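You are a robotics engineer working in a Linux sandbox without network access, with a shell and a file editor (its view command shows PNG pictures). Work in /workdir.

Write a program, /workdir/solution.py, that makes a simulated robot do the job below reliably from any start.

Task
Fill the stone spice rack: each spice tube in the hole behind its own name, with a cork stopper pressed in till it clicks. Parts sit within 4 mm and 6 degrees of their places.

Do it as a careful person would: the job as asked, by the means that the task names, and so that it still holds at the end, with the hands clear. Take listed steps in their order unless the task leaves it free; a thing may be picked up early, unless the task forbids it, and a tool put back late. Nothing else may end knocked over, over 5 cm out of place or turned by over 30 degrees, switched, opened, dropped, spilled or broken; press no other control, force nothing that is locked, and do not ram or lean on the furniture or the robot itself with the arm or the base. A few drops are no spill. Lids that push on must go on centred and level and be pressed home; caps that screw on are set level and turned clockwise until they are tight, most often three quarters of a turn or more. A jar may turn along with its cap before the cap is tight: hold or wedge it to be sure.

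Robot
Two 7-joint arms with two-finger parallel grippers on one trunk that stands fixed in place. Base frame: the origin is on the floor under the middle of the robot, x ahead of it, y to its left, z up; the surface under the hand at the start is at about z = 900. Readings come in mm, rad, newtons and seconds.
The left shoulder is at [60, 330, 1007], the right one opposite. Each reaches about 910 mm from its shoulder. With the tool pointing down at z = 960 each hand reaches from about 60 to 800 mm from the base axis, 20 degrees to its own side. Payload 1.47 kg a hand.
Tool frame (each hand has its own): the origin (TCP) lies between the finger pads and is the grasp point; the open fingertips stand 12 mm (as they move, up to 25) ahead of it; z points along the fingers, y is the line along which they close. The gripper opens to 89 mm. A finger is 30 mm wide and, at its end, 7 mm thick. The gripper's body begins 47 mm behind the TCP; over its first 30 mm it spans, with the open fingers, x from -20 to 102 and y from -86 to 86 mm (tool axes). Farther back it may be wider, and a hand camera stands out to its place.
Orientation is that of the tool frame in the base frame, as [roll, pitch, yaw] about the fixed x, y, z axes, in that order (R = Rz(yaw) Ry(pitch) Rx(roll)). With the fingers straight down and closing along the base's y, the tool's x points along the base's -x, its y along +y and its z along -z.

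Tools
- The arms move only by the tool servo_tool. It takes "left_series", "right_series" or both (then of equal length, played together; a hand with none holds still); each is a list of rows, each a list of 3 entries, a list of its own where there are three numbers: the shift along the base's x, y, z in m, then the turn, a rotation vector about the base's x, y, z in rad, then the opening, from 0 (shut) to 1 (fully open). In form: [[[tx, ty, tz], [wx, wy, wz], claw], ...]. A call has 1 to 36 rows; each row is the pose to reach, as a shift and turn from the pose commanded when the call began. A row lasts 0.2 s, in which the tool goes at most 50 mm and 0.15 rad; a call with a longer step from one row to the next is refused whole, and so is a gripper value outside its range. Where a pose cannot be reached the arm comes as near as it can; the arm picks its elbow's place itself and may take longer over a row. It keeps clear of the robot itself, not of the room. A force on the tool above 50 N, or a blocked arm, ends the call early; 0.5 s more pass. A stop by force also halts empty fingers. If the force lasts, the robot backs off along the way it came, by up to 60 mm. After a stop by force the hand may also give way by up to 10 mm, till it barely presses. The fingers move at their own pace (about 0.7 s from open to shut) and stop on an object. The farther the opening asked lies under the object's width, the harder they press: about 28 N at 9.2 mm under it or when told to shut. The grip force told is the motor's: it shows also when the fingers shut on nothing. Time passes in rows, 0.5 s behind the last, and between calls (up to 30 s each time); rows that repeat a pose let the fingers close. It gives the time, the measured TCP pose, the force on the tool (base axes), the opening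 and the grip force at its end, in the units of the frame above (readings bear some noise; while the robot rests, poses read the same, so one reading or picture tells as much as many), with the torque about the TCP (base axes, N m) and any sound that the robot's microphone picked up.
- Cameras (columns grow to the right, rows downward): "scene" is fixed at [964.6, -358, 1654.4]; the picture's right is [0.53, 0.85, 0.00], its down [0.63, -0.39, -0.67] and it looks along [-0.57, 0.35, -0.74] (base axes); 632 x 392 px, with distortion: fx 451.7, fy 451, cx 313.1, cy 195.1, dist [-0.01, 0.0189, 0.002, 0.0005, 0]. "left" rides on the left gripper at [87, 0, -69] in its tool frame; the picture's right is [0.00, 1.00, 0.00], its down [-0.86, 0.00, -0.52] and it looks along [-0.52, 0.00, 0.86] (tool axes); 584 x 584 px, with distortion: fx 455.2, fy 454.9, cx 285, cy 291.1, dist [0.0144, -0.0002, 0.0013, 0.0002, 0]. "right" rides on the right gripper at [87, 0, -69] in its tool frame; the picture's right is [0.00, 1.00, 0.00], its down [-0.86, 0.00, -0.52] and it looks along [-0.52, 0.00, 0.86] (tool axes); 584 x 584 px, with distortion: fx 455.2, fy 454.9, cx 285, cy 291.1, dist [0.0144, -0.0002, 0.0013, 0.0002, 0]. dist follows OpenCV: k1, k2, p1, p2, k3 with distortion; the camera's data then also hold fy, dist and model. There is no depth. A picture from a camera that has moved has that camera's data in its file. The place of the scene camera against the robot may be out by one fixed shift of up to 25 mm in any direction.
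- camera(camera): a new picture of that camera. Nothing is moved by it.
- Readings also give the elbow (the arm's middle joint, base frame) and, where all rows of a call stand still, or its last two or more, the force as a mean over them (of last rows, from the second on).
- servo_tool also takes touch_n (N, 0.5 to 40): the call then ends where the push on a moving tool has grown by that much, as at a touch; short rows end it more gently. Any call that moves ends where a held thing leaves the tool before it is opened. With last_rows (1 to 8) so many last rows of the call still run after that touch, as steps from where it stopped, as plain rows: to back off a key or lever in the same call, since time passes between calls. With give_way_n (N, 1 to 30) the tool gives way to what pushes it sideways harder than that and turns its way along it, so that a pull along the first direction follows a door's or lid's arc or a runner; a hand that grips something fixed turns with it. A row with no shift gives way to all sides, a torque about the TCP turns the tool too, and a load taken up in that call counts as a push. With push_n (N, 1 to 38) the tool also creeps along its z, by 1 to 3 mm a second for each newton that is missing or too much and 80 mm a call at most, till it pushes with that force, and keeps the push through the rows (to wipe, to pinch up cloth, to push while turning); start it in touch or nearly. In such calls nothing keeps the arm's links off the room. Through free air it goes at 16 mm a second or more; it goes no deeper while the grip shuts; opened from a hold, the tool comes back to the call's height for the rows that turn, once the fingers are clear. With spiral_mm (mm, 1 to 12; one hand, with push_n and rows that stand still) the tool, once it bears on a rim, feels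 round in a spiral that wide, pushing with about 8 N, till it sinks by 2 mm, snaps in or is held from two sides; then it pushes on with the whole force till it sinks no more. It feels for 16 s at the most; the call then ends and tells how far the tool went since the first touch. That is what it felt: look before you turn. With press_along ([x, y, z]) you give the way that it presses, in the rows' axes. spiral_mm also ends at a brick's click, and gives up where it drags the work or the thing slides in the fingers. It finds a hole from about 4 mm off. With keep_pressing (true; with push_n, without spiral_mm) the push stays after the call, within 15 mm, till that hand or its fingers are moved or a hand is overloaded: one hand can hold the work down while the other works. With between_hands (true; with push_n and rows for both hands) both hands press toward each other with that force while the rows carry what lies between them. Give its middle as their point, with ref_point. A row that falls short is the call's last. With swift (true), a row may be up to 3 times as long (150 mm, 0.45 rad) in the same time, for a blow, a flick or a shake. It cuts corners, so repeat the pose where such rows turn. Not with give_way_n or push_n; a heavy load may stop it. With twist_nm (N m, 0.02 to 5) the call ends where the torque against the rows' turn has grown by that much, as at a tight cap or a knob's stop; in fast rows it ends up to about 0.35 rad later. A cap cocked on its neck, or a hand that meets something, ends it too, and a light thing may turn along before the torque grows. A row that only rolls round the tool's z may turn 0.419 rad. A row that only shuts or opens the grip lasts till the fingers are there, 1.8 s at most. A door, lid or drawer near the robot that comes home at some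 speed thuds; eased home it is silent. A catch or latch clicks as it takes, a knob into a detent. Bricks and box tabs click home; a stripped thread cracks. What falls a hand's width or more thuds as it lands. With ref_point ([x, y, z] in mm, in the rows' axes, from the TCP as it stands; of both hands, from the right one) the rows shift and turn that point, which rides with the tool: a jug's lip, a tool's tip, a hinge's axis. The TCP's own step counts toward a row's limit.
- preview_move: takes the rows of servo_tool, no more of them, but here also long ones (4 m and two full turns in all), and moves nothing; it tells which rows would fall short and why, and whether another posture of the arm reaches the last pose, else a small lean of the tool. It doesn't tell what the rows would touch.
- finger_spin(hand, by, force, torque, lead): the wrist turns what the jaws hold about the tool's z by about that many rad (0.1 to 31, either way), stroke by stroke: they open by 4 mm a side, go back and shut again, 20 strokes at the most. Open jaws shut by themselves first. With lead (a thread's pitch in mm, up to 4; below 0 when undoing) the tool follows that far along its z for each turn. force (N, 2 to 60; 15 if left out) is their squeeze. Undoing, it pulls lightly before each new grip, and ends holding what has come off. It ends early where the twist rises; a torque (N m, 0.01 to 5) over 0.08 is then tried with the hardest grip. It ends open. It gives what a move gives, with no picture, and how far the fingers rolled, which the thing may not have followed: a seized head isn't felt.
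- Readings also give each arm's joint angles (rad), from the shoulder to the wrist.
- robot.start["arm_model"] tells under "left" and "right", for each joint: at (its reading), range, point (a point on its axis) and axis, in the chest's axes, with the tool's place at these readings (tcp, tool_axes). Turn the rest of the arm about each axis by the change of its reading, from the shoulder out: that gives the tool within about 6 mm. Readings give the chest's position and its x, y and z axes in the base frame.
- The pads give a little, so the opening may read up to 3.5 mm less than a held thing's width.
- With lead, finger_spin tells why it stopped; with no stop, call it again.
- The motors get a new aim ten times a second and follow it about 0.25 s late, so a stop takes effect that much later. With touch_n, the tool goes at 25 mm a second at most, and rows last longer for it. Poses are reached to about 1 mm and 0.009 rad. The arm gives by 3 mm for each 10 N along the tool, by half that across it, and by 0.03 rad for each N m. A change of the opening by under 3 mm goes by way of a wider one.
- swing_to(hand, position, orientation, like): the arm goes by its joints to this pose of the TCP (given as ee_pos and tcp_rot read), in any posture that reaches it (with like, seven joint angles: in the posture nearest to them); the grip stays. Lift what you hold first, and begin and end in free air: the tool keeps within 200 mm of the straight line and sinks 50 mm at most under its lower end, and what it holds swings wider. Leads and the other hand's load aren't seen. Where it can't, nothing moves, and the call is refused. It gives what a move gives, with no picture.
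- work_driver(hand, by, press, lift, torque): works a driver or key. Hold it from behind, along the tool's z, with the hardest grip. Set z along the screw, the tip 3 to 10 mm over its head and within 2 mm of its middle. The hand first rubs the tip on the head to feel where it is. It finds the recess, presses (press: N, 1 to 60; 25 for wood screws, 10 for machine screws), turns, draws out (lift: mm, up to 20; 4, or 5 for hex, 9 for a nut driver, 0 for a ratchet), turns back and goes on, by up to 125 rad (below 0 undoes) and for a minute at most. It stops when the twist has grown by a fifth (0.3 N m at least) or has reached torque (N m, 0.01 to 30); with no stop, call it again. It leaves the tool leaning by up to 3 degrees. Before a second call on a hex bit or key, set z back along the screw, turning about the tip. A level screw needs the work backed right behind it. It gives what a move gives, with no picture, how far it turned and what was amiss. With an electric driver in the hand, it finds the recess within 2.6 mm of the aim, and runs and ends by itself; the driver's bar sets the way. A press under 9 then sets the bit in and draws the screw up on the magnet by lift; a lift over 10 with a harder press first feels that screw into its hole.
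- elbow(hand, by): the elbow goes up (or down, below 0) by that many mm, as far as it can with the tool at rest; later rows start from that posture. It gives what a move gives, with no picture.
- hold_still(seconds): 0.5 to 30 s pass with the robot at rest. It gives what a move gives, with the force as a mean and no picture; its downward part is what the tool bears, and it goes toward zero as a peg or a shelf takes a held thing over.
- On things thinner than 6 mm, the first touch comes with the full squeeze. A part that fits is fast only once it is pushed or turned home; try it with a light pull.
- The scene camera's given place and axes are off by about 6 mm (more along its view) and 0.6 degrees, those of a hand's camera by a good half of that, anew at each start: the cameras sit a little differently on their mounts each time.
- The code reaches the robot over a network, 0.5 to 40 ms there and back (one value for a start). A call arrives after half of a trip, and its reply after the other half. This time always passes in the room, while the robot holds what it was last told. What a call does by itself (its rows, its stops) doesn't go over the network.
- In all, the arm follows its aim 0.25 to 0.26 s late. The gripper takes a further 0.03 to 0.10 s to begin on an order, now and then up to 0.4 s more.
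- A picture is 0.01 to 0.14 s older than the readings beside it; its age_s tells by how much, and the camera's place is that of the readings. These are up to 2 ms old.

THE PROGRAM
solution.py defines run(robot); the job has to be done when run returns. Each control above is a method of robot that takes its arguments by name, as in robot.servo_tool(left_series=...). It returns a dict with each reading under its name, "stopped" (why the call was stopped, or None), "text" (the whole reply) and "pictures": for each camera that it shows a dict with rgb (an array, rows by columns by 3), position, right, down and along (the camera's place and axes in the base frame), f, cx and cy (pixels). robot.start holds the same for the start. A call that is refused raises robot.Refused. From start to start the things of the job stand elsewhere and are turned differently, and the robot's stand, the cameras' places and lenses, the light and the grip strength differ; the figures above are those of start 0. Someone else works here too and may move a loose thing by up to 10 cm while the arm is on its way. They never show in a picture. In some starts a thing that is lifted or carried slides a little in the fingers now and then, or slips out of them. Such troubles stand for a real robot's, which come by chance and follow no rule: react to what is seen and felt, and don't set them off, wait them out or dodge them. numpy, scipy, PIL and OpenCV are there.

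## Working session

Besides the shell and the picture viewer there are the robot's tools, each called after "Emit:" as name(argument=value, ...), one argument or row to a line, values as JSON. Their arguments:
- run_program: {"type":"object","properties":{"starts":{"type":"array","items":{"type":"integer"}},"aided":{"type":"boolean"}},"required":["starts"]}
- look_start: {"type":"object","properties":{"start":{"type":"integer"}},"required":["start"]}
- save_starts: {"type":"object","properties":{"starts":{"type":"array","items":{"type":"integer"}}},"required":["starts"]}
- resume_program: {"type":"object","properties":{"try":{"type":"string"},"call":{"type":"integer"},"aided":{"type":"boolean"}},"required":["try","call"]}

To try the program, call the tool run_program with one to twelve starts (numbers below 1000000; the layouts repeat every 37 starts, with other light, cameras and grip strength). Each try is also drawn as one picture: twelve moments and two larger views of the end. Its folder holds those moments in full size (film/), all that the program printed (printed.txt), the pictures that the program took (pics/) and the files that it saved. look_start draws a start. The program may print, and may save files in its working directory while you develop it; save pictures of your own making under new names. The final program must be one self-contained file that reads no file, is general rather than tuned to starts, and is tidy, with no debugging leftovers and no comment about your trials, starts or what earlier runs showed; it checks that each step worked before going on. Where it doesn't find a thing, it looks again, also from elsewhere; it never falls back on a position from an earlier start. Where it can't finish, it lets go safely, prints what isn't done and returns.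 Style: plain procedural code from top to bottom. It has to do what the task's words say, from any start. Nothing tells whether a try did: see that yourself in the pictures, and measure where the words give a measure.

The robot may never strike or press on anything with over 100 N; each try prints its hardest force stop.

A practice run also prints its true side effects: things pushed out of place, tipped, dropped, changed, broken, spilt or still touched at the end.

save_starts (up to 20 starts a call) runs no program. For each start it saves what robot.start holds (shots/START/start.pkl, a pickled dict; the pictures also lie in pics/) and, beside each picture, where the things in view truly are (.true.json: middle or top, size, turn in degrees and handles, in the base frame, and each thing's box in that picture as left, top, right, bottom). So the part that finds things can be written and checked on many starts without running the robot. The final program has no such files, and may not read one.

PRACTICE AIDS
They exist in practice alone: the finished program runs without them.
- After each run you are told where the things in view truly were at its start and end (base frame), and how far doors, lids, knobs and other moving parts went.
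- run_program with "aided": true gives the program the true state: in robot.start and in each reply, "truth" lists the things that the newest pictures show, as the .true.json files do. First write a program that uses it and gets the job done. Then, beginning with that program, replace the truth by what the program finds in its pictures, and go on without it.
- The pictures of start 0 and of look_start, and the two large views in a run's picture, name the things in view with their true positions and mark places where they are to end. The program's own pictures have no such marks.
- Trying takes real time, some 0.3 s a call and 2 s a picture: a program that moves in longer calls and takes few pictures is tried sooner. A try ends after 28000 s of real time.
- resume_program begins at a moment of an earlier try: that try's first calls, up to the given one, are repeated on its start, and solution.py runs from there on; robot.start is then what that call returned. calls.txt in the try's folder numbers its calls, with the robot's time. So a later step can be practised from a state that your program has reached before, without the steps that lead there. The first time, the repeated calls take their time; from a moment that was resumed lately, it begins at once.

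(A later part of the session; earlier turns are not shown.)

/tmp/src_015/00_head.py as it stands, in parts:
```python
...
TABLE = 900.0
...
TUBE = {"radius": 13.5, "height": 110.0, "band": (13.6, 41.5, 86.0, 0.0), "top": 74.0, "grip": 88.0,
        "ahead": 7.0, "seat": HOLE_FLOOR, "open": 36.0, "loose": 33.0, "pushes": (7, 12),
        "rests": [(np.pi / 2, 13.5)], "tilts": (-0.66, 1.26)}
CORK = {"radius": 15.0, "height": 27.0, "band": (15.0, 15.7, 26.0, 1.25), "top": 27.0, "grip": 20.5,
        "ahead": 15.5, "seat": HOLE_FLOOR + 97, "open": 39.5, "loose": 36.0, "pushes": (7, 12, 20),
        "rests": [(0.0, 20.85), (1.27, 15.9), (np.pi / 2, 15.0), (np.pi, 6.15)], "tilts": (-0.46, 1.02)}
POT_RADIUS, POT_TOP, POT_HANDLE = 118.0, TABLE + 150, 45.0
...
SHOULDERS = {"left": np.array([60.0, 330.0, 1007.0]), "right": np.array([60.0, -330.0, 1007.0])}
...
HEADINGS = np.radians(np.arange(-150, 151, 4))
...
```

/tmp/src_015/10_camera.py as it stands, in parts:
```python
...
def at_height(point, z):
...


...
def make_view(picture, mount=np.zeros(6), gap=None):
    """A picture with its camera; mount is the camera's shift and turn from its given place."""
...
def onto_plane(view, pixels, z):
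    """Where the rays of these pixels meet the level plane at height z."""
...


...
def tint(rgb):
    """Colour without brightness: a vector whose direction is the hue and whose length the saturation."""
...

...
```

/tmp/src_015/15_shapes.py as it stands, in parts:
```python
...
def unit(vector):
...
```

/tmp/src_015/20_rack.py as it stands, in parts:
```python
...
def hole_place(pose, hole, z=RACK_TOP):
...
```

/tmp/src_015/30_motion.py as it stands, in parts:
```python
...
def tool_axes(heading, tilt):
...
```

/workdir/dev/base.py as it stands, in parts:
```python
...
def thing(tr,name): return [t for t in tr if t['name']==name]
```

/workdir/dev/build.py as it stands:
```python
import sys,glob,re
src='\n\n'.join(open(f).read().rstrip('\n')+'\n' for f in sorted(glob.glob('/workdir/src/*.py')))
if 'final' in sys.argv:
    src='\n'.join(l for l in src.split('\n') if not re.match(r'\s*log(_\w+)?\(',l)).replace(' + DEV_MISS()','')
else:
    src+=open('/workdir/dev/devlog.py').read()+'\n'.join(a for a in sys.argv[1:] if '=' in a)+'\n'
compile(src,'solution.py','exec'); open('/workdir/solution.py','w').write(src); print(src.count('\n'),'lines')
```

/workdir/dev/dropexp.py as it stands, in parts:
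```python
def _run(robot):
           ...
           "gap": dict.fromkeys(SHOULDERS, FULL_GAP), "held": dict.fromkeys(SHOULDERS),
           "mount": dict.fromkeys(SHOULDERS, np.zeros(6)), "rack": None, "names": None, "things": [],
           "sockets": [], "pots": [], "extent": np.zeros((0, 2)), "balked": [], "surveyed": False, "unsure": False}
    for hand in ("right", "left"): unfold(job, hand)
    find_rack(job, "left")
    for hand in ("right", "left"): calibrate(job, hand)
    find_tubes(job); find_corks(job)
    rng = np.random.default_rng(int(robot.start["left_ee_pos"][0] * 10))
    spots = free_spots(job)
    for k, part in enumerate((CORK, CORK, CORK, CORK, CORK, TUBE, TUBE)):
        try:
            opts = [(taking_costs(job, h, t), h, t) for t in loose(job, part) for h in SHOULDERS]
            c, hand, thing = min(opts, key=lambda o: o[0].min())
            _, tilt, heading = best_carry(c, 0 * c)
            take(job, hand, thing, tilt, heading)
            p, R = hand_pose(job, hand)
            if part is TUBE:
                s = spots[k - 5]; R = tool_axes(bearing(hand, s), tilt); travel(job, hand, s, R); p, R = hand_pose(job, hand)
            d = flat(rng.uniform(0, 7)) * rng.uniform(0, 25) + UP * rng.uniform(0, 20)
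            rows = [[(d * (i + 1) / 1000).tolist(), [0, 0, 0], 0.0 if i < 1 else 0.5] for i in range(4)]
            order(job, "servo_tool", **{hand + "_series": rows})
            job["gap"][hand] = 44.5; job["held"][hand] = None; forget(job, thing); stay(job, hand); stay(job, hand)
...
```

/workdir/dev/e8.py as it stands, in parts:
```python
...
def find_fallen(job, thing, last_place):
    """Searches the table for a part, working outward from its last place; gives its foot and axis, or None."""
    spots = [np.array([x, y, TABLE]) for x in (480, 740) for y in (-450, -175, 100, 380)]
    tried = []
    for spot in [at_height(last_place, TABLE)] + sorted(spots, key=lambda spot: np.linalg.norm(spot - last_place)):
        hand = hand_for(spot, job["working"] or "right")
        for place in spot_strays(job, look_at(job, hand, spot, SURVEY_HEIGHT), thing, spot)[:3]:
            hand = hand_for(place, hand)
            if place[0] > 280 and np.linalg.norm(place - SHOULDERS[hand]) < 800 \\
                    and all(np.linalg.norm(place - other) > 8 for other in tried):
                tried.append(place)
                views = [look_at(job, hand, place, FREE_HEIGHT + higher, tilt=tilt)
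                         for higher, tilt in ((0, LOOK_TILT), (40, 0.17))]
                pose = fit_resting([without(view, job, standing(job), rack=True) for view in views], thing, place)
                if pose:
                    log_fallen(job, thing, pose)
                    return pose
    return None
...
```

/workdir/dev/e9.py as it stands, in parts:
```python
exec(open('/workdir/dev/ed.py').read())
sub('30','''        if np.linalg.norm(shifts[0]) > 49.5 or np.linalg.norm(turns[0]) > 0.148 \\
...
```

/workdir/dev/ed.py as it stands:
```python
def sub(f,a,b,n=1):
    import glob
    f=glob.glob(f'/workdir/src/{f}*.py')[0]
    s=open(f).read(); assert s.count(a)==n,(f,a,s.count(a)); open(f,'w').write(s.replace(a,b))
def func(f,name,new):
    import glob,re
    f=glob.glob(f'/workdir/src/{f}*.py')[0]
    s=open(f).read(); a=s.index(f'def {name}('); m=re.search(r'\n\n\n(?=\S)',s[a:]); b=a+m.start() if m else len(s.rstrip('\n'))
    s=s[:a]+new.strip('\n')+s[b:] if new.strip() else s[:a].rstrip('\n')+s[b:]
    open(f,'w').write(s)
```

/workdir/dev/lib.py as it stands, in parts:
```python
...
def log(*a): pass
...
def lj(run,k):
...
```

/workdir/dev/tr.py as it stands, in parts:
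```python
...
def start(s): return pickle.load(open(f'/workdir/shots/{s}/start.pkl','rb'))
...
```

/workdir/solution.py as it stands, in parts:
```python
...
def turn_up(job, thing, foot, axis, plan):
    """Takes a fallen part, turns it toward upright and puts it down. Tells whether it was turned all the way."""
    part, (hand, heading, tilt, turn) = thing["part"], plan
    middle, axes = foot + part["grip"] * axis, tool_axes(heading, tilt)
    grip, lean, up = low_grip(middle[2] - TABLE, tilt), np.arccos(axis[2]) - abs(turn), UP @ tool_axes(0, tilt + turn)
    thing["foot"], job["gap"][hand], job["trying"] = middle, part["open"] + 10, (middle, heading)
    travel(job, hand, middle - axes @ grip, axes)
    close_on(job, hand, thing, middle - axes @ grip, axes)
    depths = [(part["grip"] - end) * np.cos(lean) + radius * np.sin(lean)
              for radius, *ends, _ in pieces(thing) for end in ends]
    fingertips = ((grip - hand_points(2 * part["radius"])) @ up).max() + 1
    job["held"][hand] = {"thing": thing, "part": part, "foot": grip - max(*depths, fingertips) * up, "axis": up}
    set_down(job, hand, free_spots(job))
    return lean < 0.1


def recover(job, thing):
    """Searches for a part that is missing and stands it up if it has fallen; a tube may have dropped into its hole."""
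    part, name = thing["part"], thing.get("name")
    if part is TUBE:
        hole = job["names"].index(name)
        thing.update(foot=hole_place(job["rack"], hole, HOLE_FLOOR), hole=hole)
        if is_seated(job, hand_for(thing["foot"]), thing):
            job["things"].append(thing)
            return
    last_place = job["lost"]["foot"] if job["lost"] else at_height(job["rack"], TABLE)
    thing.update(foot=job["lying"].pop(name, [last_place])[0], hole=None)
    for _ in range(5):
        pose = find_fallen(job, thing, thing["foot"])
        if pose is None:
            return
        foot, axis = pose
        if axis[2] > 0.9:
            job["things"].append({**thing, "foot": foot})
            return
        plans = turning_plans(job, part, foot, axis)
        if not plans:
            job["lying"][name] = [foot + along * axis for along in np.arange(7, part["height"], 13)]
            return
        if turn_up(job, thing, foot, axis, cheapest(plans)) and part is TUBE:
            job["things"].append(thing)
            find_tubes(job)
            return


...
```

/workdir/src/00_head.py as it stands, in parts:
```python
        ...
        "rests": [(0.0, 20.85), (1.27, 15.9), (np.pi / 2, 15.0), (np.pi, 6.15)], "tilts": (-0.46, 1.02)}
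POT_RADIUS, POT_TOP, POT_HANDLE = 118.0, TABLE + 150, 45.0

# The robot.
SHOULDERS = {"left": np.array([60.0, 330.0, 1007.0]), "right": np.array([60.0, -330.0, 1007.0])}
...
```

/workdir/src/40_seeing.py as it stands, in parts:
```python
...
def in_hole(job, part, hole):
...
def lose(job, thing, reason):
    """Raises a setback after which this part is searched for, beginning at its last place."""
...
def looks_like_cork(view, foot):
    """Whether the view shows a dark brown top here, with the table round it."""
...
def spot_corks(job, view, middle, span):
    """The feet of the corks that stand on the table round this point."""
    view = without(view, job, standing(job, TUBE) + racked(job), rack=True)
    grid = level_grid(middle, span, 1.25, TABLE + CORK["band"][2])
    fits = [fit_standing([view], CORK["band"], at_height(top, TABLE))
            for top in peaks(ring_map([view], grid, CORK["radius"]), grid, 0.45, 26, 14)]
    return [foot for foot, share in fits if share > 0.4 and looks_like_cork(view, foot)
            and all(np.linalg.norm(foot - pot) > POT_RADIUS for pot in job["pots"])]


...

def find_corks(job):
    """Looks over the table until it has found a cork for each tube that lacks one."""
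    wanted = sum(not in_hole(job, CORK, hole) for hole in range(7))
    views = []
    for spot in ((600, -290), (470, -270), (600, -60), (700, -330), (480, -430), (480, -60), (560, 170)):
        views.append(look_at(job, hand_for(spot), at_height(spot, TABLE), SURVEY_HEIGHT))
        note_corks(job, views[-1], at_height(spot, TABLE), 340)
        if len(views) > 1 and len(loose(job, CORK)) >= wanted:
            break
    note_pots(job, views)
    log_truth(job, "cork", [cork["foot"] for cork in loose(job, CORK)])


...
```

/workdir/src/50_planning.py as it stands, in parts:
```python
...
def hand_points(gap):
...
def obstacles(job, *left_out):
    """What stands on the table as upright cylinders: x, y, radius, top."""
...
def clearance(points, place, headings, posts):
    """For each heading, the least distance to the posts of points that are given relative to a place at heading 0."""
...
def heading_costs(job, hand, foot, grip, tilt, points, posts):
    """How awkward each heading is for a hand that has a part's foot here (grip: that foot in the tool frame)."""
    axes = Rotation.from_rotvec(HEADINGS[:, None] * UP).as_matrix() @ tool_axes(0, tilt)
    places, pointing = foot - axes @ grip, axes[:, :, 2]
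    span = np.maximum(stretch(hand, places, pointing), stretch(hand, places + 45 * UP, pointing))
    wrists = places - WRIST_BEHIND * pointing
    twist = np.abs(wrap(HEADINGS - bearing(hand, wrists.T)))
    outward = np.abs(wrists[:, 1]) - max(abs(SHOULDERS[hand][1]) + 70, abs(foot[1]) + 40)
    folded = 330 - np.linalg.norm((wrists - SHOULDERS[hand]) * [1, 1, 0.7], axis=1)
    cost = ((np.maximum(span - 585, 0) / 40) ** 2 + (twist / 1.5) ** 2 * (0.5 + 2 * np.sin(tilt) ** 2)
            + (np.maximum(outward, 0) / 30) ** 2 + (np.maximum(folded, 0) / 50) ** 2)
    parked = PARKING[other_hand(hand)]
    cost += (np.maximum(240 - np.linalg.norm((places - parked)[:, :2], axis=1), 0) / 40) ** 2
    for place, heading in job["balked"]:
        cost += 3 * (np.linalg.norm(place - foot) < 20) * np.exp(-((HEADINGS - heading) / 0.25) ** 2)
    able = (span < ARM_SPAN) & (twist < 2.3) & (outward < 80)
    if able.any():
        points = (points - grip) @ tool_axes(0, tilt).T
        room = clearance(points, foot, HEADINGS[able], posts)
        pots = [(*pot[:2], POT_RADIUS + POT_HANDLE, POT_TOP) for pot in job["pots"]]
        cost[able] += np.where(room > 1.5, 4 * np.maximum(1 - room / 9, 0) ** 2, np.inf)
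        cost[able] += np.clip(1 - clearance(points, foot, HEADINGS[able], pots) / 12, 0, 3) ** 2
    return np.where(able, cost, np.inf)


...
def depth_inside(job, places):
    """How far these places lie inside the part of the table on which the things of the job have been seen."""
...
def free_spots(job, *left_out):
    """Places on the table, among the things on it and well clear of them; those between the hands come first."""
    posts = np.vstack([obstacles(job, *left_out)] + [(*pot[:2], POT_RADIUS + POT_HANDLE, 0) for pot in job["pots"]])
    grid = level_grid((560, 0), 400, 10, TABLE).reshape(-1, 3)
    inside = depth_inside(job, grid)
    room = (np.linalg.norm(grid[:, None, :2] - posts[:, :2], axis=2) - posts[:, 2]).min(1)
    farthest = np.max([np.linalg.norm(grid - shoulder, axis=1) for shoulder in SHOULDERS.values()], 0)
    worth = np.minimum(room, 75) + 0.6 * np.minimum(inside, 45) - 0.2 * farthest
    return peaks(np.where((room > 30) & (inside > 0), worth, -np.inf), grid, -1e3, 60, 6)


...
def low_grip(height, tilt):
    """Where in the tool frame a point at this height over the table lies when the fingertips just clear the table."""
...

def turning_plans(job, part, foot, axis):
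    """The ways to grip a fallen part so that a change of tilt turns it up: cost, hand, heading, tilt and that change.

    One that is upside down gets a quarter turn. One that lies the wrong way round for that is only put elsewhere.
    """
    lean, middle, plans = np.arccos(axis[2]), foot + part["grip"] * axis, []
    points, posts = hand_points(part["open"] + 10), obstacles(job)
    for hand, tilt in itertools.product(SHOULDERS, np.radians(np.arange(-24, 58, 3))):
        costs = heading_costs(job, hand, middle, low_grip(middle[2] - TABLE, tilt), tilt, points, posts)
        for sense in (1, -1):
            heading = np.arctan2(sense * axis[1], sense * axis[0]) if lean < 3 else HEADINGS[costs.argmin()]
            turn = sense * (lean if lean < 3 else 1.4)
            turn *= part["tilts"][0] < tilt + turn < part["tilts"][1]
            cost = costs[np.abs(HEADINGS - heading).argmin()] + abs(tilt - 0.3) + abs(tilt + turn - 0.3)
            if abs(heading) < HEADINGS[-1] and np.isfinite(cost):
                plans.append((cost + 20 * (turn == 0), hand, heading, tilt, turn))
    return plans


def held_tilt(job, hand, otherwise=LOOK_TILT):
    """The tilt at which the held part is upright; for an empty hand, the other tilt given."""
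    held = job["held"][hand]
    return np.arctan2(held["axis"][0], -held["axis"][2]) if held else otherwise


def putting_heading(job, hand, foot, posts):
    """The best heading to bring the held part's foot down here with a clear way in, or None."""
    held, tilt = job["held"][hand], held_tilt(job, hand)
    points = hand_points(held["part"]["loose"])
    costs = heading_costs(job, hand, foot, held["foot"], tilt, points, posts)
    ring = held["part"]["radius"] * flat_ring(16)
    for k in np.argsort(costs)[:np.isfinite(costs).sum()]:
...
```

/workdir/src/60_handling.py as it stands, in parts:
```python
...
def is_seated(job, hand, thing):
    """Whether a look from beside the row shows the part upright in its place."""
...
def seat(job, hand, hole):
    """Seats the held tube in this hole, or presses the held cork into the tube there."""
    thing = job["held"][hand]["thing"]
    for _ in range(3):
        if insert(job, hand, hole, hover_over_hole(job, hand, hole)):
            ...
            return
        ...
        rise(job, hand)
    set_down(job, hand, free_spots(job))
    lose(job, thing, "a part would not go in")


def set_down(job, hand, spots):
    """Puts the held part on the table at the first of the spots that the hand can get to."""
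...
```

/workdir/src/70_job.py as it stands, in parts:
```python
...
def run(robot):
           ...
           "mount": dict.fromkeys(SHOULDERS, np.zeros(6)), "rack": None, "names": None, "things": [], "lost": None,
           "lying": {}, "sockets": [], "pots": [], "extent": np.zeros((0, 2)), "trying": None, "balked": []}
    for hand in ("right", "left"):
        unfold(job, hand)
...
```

View /workdir/dev/v.jpg

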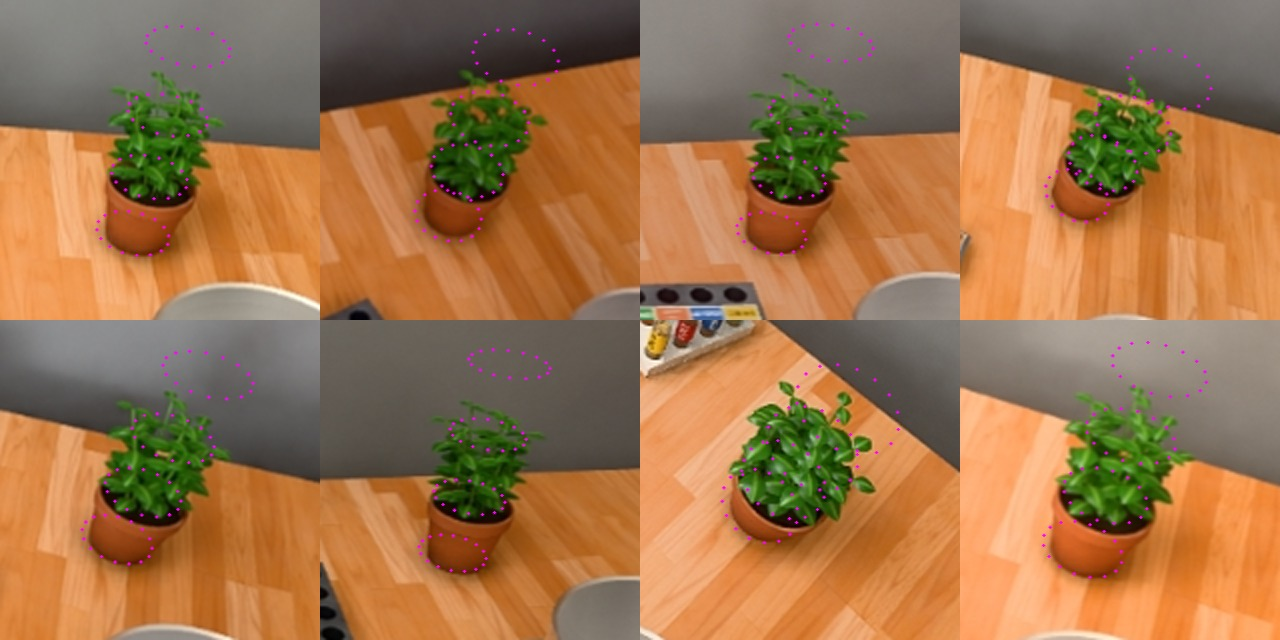

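```bash
cd /workdir; python - <<'E'
exec(open('dev/ed.py').read())
sub('00','POT_RADIUS, POT_TOP, POT_HANDLE = 118.0, TABLE + 150, 45.0\n','POT_RADIUS, POT_TOP, POT_HANDLE = 118.0, TABLE + 150, 45.0\nPLANT_RADIUS, PLANT_TOP = 100.0, TABLE + 240\n')
sub('40','''    return [foot for foot, share in fits if share > 0.4 and looks_like_cork(view, foot)
            and all(np.linalg.norm(foot - pot) > POT_RADIUS for pot in job["pots"])]
''','''    return [foot for foot, share in fits if share > 0.4 and looks_like_cork(view, foot) and in_the_open(job, foot)]
''')
sub('40','''def find_corks(job):''','''def note_plants(job, view):
    """Notes tall green things, so that the hands keep away from them."""
    colour = tint(view["rgb"])
    green = np.uint8((np.abs(colour) > 0.25) & (np.abs(np.angle(colour) - 1.6) < 0.5))
    _, _, blobs, middles = cv2.connectedComponentsWithStats(cv2.morphologyEx(green, cv2.MORPH_CLOSE, np.ones((7, 7))))
    for blob, middle in zip(blobs[1:], middles[1:]):
        if blob[cv2.CC_STAT_AREA] > 900:
            job["plants"].append(at_height(onto_plane(view, middle, PLANT_TOP - 80)[0], TABLE))
            log("plant", job["plants"][-1])


def bulky_things(job):
    """The pots and plants as upright cylinders: x, y, radius, top."""
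    return ([(*pot[:2], POT_RADIUS + POT_HANDLE, POT_TOP) for pot in job["pots"]]
            + [(*plant[:2], PLANT_RADIUS, PLANT_TOP) for plant in job["plants"]])


def in_the_open(job, place):
    """Whether this place lies outside the pots and well away from the plants."""
    return (all(np.linalg.norm(place - pot) > POT_RADIUS for pot in job["pots"])
            and all(np.linalg.norm(place - plant) > PLANT_RADIUS + 50 for plant in job["plants"]))


def find_corks(job):''')
sub('50','''        pots = [(*pot[:2], POT_RADIUS + POT_HANDLE, POT_TOP) for pot in job["pots"]]
''','')
sub('50','clearance(points, foot, HEADINGS[able], pots) / 12','clearance(points, foot, HEADINGS[able], bulky_things(job)) / 12')
sub('50','''[obstacles(job, *left_out)] + [(*pot[:2], POT_RADIUS + POT_HANDLE, 0) for pot in job["pots"]])''','''[obstacles(job, *left_out)] + bulky_things(job))''')
sub('70','''"lying": {}, "sockets": [], "pots": [], "extent": np.zeros((0, 2)), "trying": None, "balked": []}
''','''"lying": {}, "sockets": [], "pots": [], "plants": [], "extent": np.zeros((0, 2)), "trying": None,
           "balked": []}
    note_plants(job, make_view(robot.start["pictures"]["scene"]))
''')
sub('45','''            if place[0] > 280 and np.linalg.norm(place - SHOULDERS[hand]) < 800 \\
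''','''            if depth_inside(job, [place])[0] > -150 and in_the_open(job, place) and place[0] > 280 \\
                    and np.linalg.norm(place - SHOULDERS[hand]) < 800 \\
''')
sub('60','''    set_down(job, hand, free_spots(job))
    lose(job, thing, "a part would not go in")
''','''    set_down(job, hand, free_spots(job))
    if thing["part"] is CORK and not is_seated(job, hand, in_hole(job, TUBE, hole)):
        lose(job, in_hole(job, TUBE, hole), "a tube is not in its hole")
    lose(job, thing, "a part would not go in")
''')
E
python - <<'E'
exec(open('/workdir/dev/lib.py').read())
res={}
fs=[(int(f.split('/')[3]),f) for f in glob.glob('/workdir/shots/*/pics/000_scene.png')]+[(int(f.split('/')[3].split('start')[1]),f) for f in glob.glob('/workdir/runs/*start*/pics/000_scene.png') if int(f.split('/')[3].split('start')[1].split('_')[0])>36]
for s,f in sorted(fs):
    pic=json.load(open(f[:-3]+'json')); pic['rgb']=cv2.imread(f)[:,:,::-1]
    job={'plants':[]}; note_plants(job,make_view(pic))
    T=json.load(open(f'/workdir/shots/{s%37}/pics/000_scene.true.json')); T=T if isinstance(T,list) else T['things']
    P=np.array([t['centre'] for t in T if t['name'].endswith(('tube','stopper'))]+[hole_place((*t['centre'][:2],np.radians(t['yaw'])),k) for t in T if 'rack' in t['name'] for k in (0,6)])
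    print(s,[(*p[:2].round().astype(int).tolist(),int(np.linalg.norm(P[:,:2]-p[:2],axis=1).min())) for p in job['plants']],end='; ')
E
```

```text
0 [(848, 213, 270)]; 1 [(875, 252, 215)]; 2 [(946, 192, 238)]; 3 [(947, 310, 270)]; 4 [(829, 106, 206)]; 5 [(892, 274, 244)]; 6 [(892, 157, 240)]; 7 [(852, 188, 229)]; 8 [(973, 131, 233)]; 9 [(834, 259, 250)]; 10 [(930, 108, 230)]; 11 [(897, 215, 308)]; 12 []; 13 [(946, 136, 280)]; 14 [(886, 275, 307)]; 15 [(989, 249, 271)]; 16 [(1024, 297, 329)]; 17 [(868, 234, 346)]; 18 []; 19 [(881, 238, 295)]; 20 [(944, 318, 248)]; 21 [(948, 117, 246)]; 22 [(938, 151, 204)]; 23 []; 24 [(951, 158, 334)]; 25 [(874, 97, 179)]; 26 [(820, 320, 210)]; 27 [(942, 170, 229)]; 28 [(948, 197, 245)]; 29 [(884, 152, 223)]; 30 [(898, 193, 285)]; 31 [(830, 149, 281)]; 32 [(862, 150, 261)]; 33 [(944, 31, 248)]; 34 [(846, 72, 247)]; 35 [(1003, 145, 303)]; 36 [(875, 226, 242)]; 40 [(953, 307, 273)]; 46 [(859, 290, 288)]; 50 [(954, 163, 304)]; 57 [(913, 326, 217)]; 100 [(839, 300, 234)]; 100 [(839, 300, 234)]; 101 [(934, 157, 215)]; 102 [(931, 219, 228)]; 103 [(886, 145, 218)]; 103 [(886, 145, 218)]; 104 [(897, 147, 291)]; 104 [(897, 147, 291)]; 109 []; 109 []; 111 [(837, 207, 258)]; 
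```

```bash
cd /workdir; python - <<'E'
exec(open('dev/ed.py').read())
func('50','turning_plans','''
def turning_plans(job, part, foot, axis):
    """The ways to grip a fallen part so that a change of tilt turns it up: cost, hand, heading, tilt and that change.

    One that is upside down gets a quarter turn. One that lies awkwardly for that is only laid elsewhere.
    """
    lean, middle, plans = np.arccos(axis[2]), foot + part["grip"] * axis, []
    points, posts = hand_points(part["open"] + 10), obstacles(job)
    for hand, tilt in itertools.product(SHOULDERS, np.radians(np.arange(-24, 58, 3))):
        costs = heading_costs(job, hand, middle, low_grip(middle[2] - TABLE, tilt), tilt, points, posts)
        for sense in (1, -1):
            heading = np.arctan2(sense * axis[1], sense * axis[0]) if lean < 3 else HEADINGS[costs.argmin()]
            turn = sense * (lean if lean < 3 else 1.4)
            turn *= part["tilts"][0] < tilt + turn < part["tilts"][1]
            cost = costs[np.abs(HEADINGS - heading).argmin()]
            if abs(heading) < HEADINGS[-1] and cost < 8:
                cost += abs(tilt - 0.3) + abs(tilt + turn - 0.3) + 20 * (turn == 0)
                plans.append((cost, hand, heading, tilt, turn))
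        if part is CORK and costs.min() < 8:
            plans.append((costs.min() + abs(tilt - 0.3) + 30, hand, HEADINGS[costs.argmin()], tilt, 0.0))
    return plans


def turning_cost(job, hand, middle, axis):
    """How hard the held part will be to turn up once it is laid down here; its axis is given in the tool frame."""
    heading = putting_heading(job, hand, at_height(middle, TABLE), obstacles(job))
    if heading is None:
        return np.inf
    part, axis = job["held"][hand]["part"], tool_axes(heading, held_tilt(job, hand)) @ axis
    return min((plan[0] for plan in turning_plans(job, part, middle - part["grip"] * axis, axis)), default=np.inf)
''')
sub('60','''    set_down(job, hand, free_spots(job))
    return lean < 0.1
''','''    spots = free_spots(job)
    if not turn:
        spots.sort(key=lambda spot: turning_cost(job, hand, at_height(spot, middle[2]), 0.999 * axis @ axes))
    set_down(job, hand, spots)
    return lean < 0.1
''')
E
python - <<'E'
exec(open('/workdir/dev/lib.py').read())
import re
for run,line in (('015_start103',824),('015_start104',1010),('015_start111',415),('015_start111',1934)):
    L=open(f'/workdir/runs/{run}/log.txt').read().split('\n')
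    pic=[int(l.split()[1]) for l in L[:line] if l.startswith('  PIC')][-1]
    m=re.match(r'FALLEN (.*?) \[(.*?)\] \[(.*?)\]',L[line-1]); c=np.array(m[2].split(),float); ax=unit(np.array(m[3].split(),float))
    job,hand,view=lj(run,pic); job['plants']=[]; part=CORK if m[1]=='cork' else TUBE
    t=time.time(); P=turning_plans(job,part,c-ax*part['height']/2,ax); print(run,m[1],len(P),min(P,default=None),round(time.time()-t,1))
E
```

```text
015_start103 cork 12 (np.float64(33.4475852460232), 'right', np.float64(-1.2217304763960306), np.float64(0.7853981633974483), 0.0) 0.1
015_start104 cork 17 (np.float64(31.415607767136823), 'right', np.float64(1.4311699866353502), np.float64(0.5759586531581288), 0.0) 0.5
015_start111 cloves 0 None 0.2
015_start111 cork 90 (np.float64(20.22849913643505), 'left', np.float64(-0.6747409422235526), np.float64(0.20943951023931956), np.float64(-0.0)) 0.3
```

```bash
cd /workdir; python - <<'E'
exec(open('dev/ed.py').read())
func('50','turning_plans','''
def low_grips(job, part, middle):
    """For each hand and tilt, the cost of each heading for a grip on a fallen part at this point."""
    points, posts = hand_points(part["open"] + 10), obstacles(job)
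    return [(hand, tilt, heading_costs(job, hand, middle, low_grip(middle[2] - TABLE, tilt), tilt, points, posts))
            for hand, tilt in itertools.product(SHOULDERS, np.radians(np.arange(-24, 58, 3)))]


def cost_at(costs, heading):
    return costs[np.abs(HEADINGS - heading).argmin()] if abs(heading) < HEADINGS[-1] else np.inf


def turning_plans(job, part, foot, axis):
    """The ways to grip a fallen part so that a change of tilt turns it up: cost, hand, heading, tilt and that change.

    One that is upside down gets a quarter turn.
    """
    lean, plans = np.arccos(axis[2]), []
    for (hand, tilt, costs), sense in itertools.product(low_grips(job, part, foot + part["grip"] * axis), (1, -1)):
        heading = np.arctan2(sense * axis[1], sense * axis[0]) if lean < 3 else HEADINGS[costs.argmin()]
        turn = sense * (lean if lean < 3 else 1.4)
        if part["tilts"][0] < tilt + turn < part["tilts"][1] and cost_at(costs, heading) < 8:
            plans.append((cost_at(costs, heading) + abs(tilt - 0.3) + abs(tilt + turn - 0.3), hand, heading, tilt, turn))
    return plans


def shifting_plans(job, part, foot, axis):
    """Like turning_plans, for a grip in the middle by which the part is only laid elsewhere."""
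    plans = []
    for hand, tilt, costs in low_grips(job, part, foot + part["height"] / 2 * axis):
        ways = [(np.arctan2(sense * axis[1], sense * axis[0]), 0) for sense in (1, -1)]
        ways += [(HEADINGS[costs.argmin()], 10)] * (part is CORK)
        plans += [(cost_at(costs, heading) + abs(tilt - 0.3) + askew, hand, heading, tilt, 0.0)
                  for heading, askew in ways if cost_at(costs, heading) < 8]
    return plans
''')
sub('50','''turning_plans(job, part, middle - part["grip"] * axis, axis)), default=np.inf)''','''turning_plans(job, part, foot, axis)), default=np.inf)''')
sub('50','''@ axis
    return min((plan''','''@ axis
    foot = middle - part["height"] / 2 * axis
    return min((plan''')
sub('60','''    middle, axes = foot + part["grip"] * axis, tool_axes(heading, tilt)
''','''    along = part["grip"] if turn else part["height"] / 2
    middle, axes = foot + along * axis, tool_axes(heading, tilt)
''')
sub('60','''[(part["grip"] - end) * np.cos(lean)''','''[(along - end) * np.cos(lean)''')
sub('60','''        plans = turning_plans(job, part, foot, axis)
''','''        plans = turning_plans(job, part, foot, axis) or shifting_plans(job, part, foot, axis)
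''')
sub('60','0.999 * axis @ axes','axis @ axes')
sub('50','lean, plans = np.arccos(axis[2]), []','lean, plans = np.arccos(np.clip(axis[2], -1, 1)), []')
E
python - <<'E'
exec(open('/workdir/dev/lib.py').read())
import re
for run,line in (('015_start103',824),('015_start104',1010),('015_start111',415),('015_start111',1934)):
    L=open(f'/workdir/runs/{run}/log.txt').read().split('\n')
    pic=[int(l.split()[1]) for l in L[:line] if l.startswith('  PIC')][-1]
    m=re.match(r'FALLEN (.*?) \[(.*?)\] \[(.*?)\]',L[line-1]); c=np.array(m[2].split(),float); ax=unit(np.array(m[3].split(),float))
    job,hand,view=lj(run,pic); job['plants']=[]; part=CORK if m[1]=='cork' else TUBE
    t=time.time(); P=shifting_plans(job,part,c-ax*part['height']/2,ax); print(run,m[1],len(P),min(P,default=None),round(time.time()-t,1))
E
python dev/build.py; awk 'length>120' solution.py | grep -v "log(" | head
```

```text
015_start103 cork 12 (np.float64(13.528959454136821), 'right', np.float64(-1.2915436464758039), np.float64(0.7853981633974483), 0.0) 0.1
015_start104 cork 24 (np.float64(3.350734267732778), 'right', np.float64(0.8519663271732721), np.float64(0.6806784082777885), 0.0) 0.4
015_start111 cloves 43 (np.float64(0.03924844787920607), 'right', np.float64(0.29336701182970965), np.float64(0.2617993877991494), 0.0) 0.2
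015_start111 cork 90 (np.float64(0.08372171424264813), 'left', np.float64(-0.6747409422235526), np.float64(0.2617993877991494), 0.0) 0.4
1896 lines
            plans.append((cost_at(costs, heading) + abs(tilt - 0.3) + abs(tilt + turn - 0.3), hand, heading, tilt, turn))
    reach(job, hand, *foot_to(job, hand, hole_place(job["rack"], hole, mouth + 6) + DEV_MISS(), heading), settle=2, touch_n=4)
    ex = [l for l in r["text"].split("\n") if not l.startswith(("left_", "right_", "chest", "time_s", "left joints", "right joints"))]
    _pk.dump({k: v for k, v in job.items() if k != "robot"} | {"hand": hand, "pic": {k: v for k, v in picture.items() if k != "rgb"}, "now": {k: v for k, v in job["now"].items() if k != "pictures"}, "truth": _N["truth"]}, open(f"j{_N['pic']:03d}.pkl", "wb"))
        order(job, "servo_tool", **{hand + "_series": [[(d * (i + 1) / 1000).tolist(), [0, 0, 0], 0.0 if i < 1 else 0.5] for i in range(4)]})
```

```bash
cd /workdir; python - <<'E'
exec(open('dev/ed.py').read())
sub('50','''        if part["tilts"][0] < tilt + turn < part["tilts"][1] and cost_at(costs, heading) < 8:
            plans.append((cost_at(costs, heading) + abs(tilt - 0.3) + abs(tilt + turn - 0.3), hand, heading, tilt, turn))
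''','''        cost = cost_at(costs, heading)
        if part["tilts"][0] < tilt + turn < part["tilts"][1] and cost < 8:
            plans.append((cost + abs(tilt - 0.3) + abs(tilt + turn - 0.3), hand, heading, tilt, turn))
''')
E
python dev/build.py; tail -3 solution.py; grep -n "^DROPS" solution.py; python -m pyflakes solution.py 2>/dev/null | head
```

```text
1897 lines
        log("DROPPED", thing.get("name", "cork"), hand_pose(job, hand)[0])
        check_hold(job, hand)

1880:DROPS = ()
```

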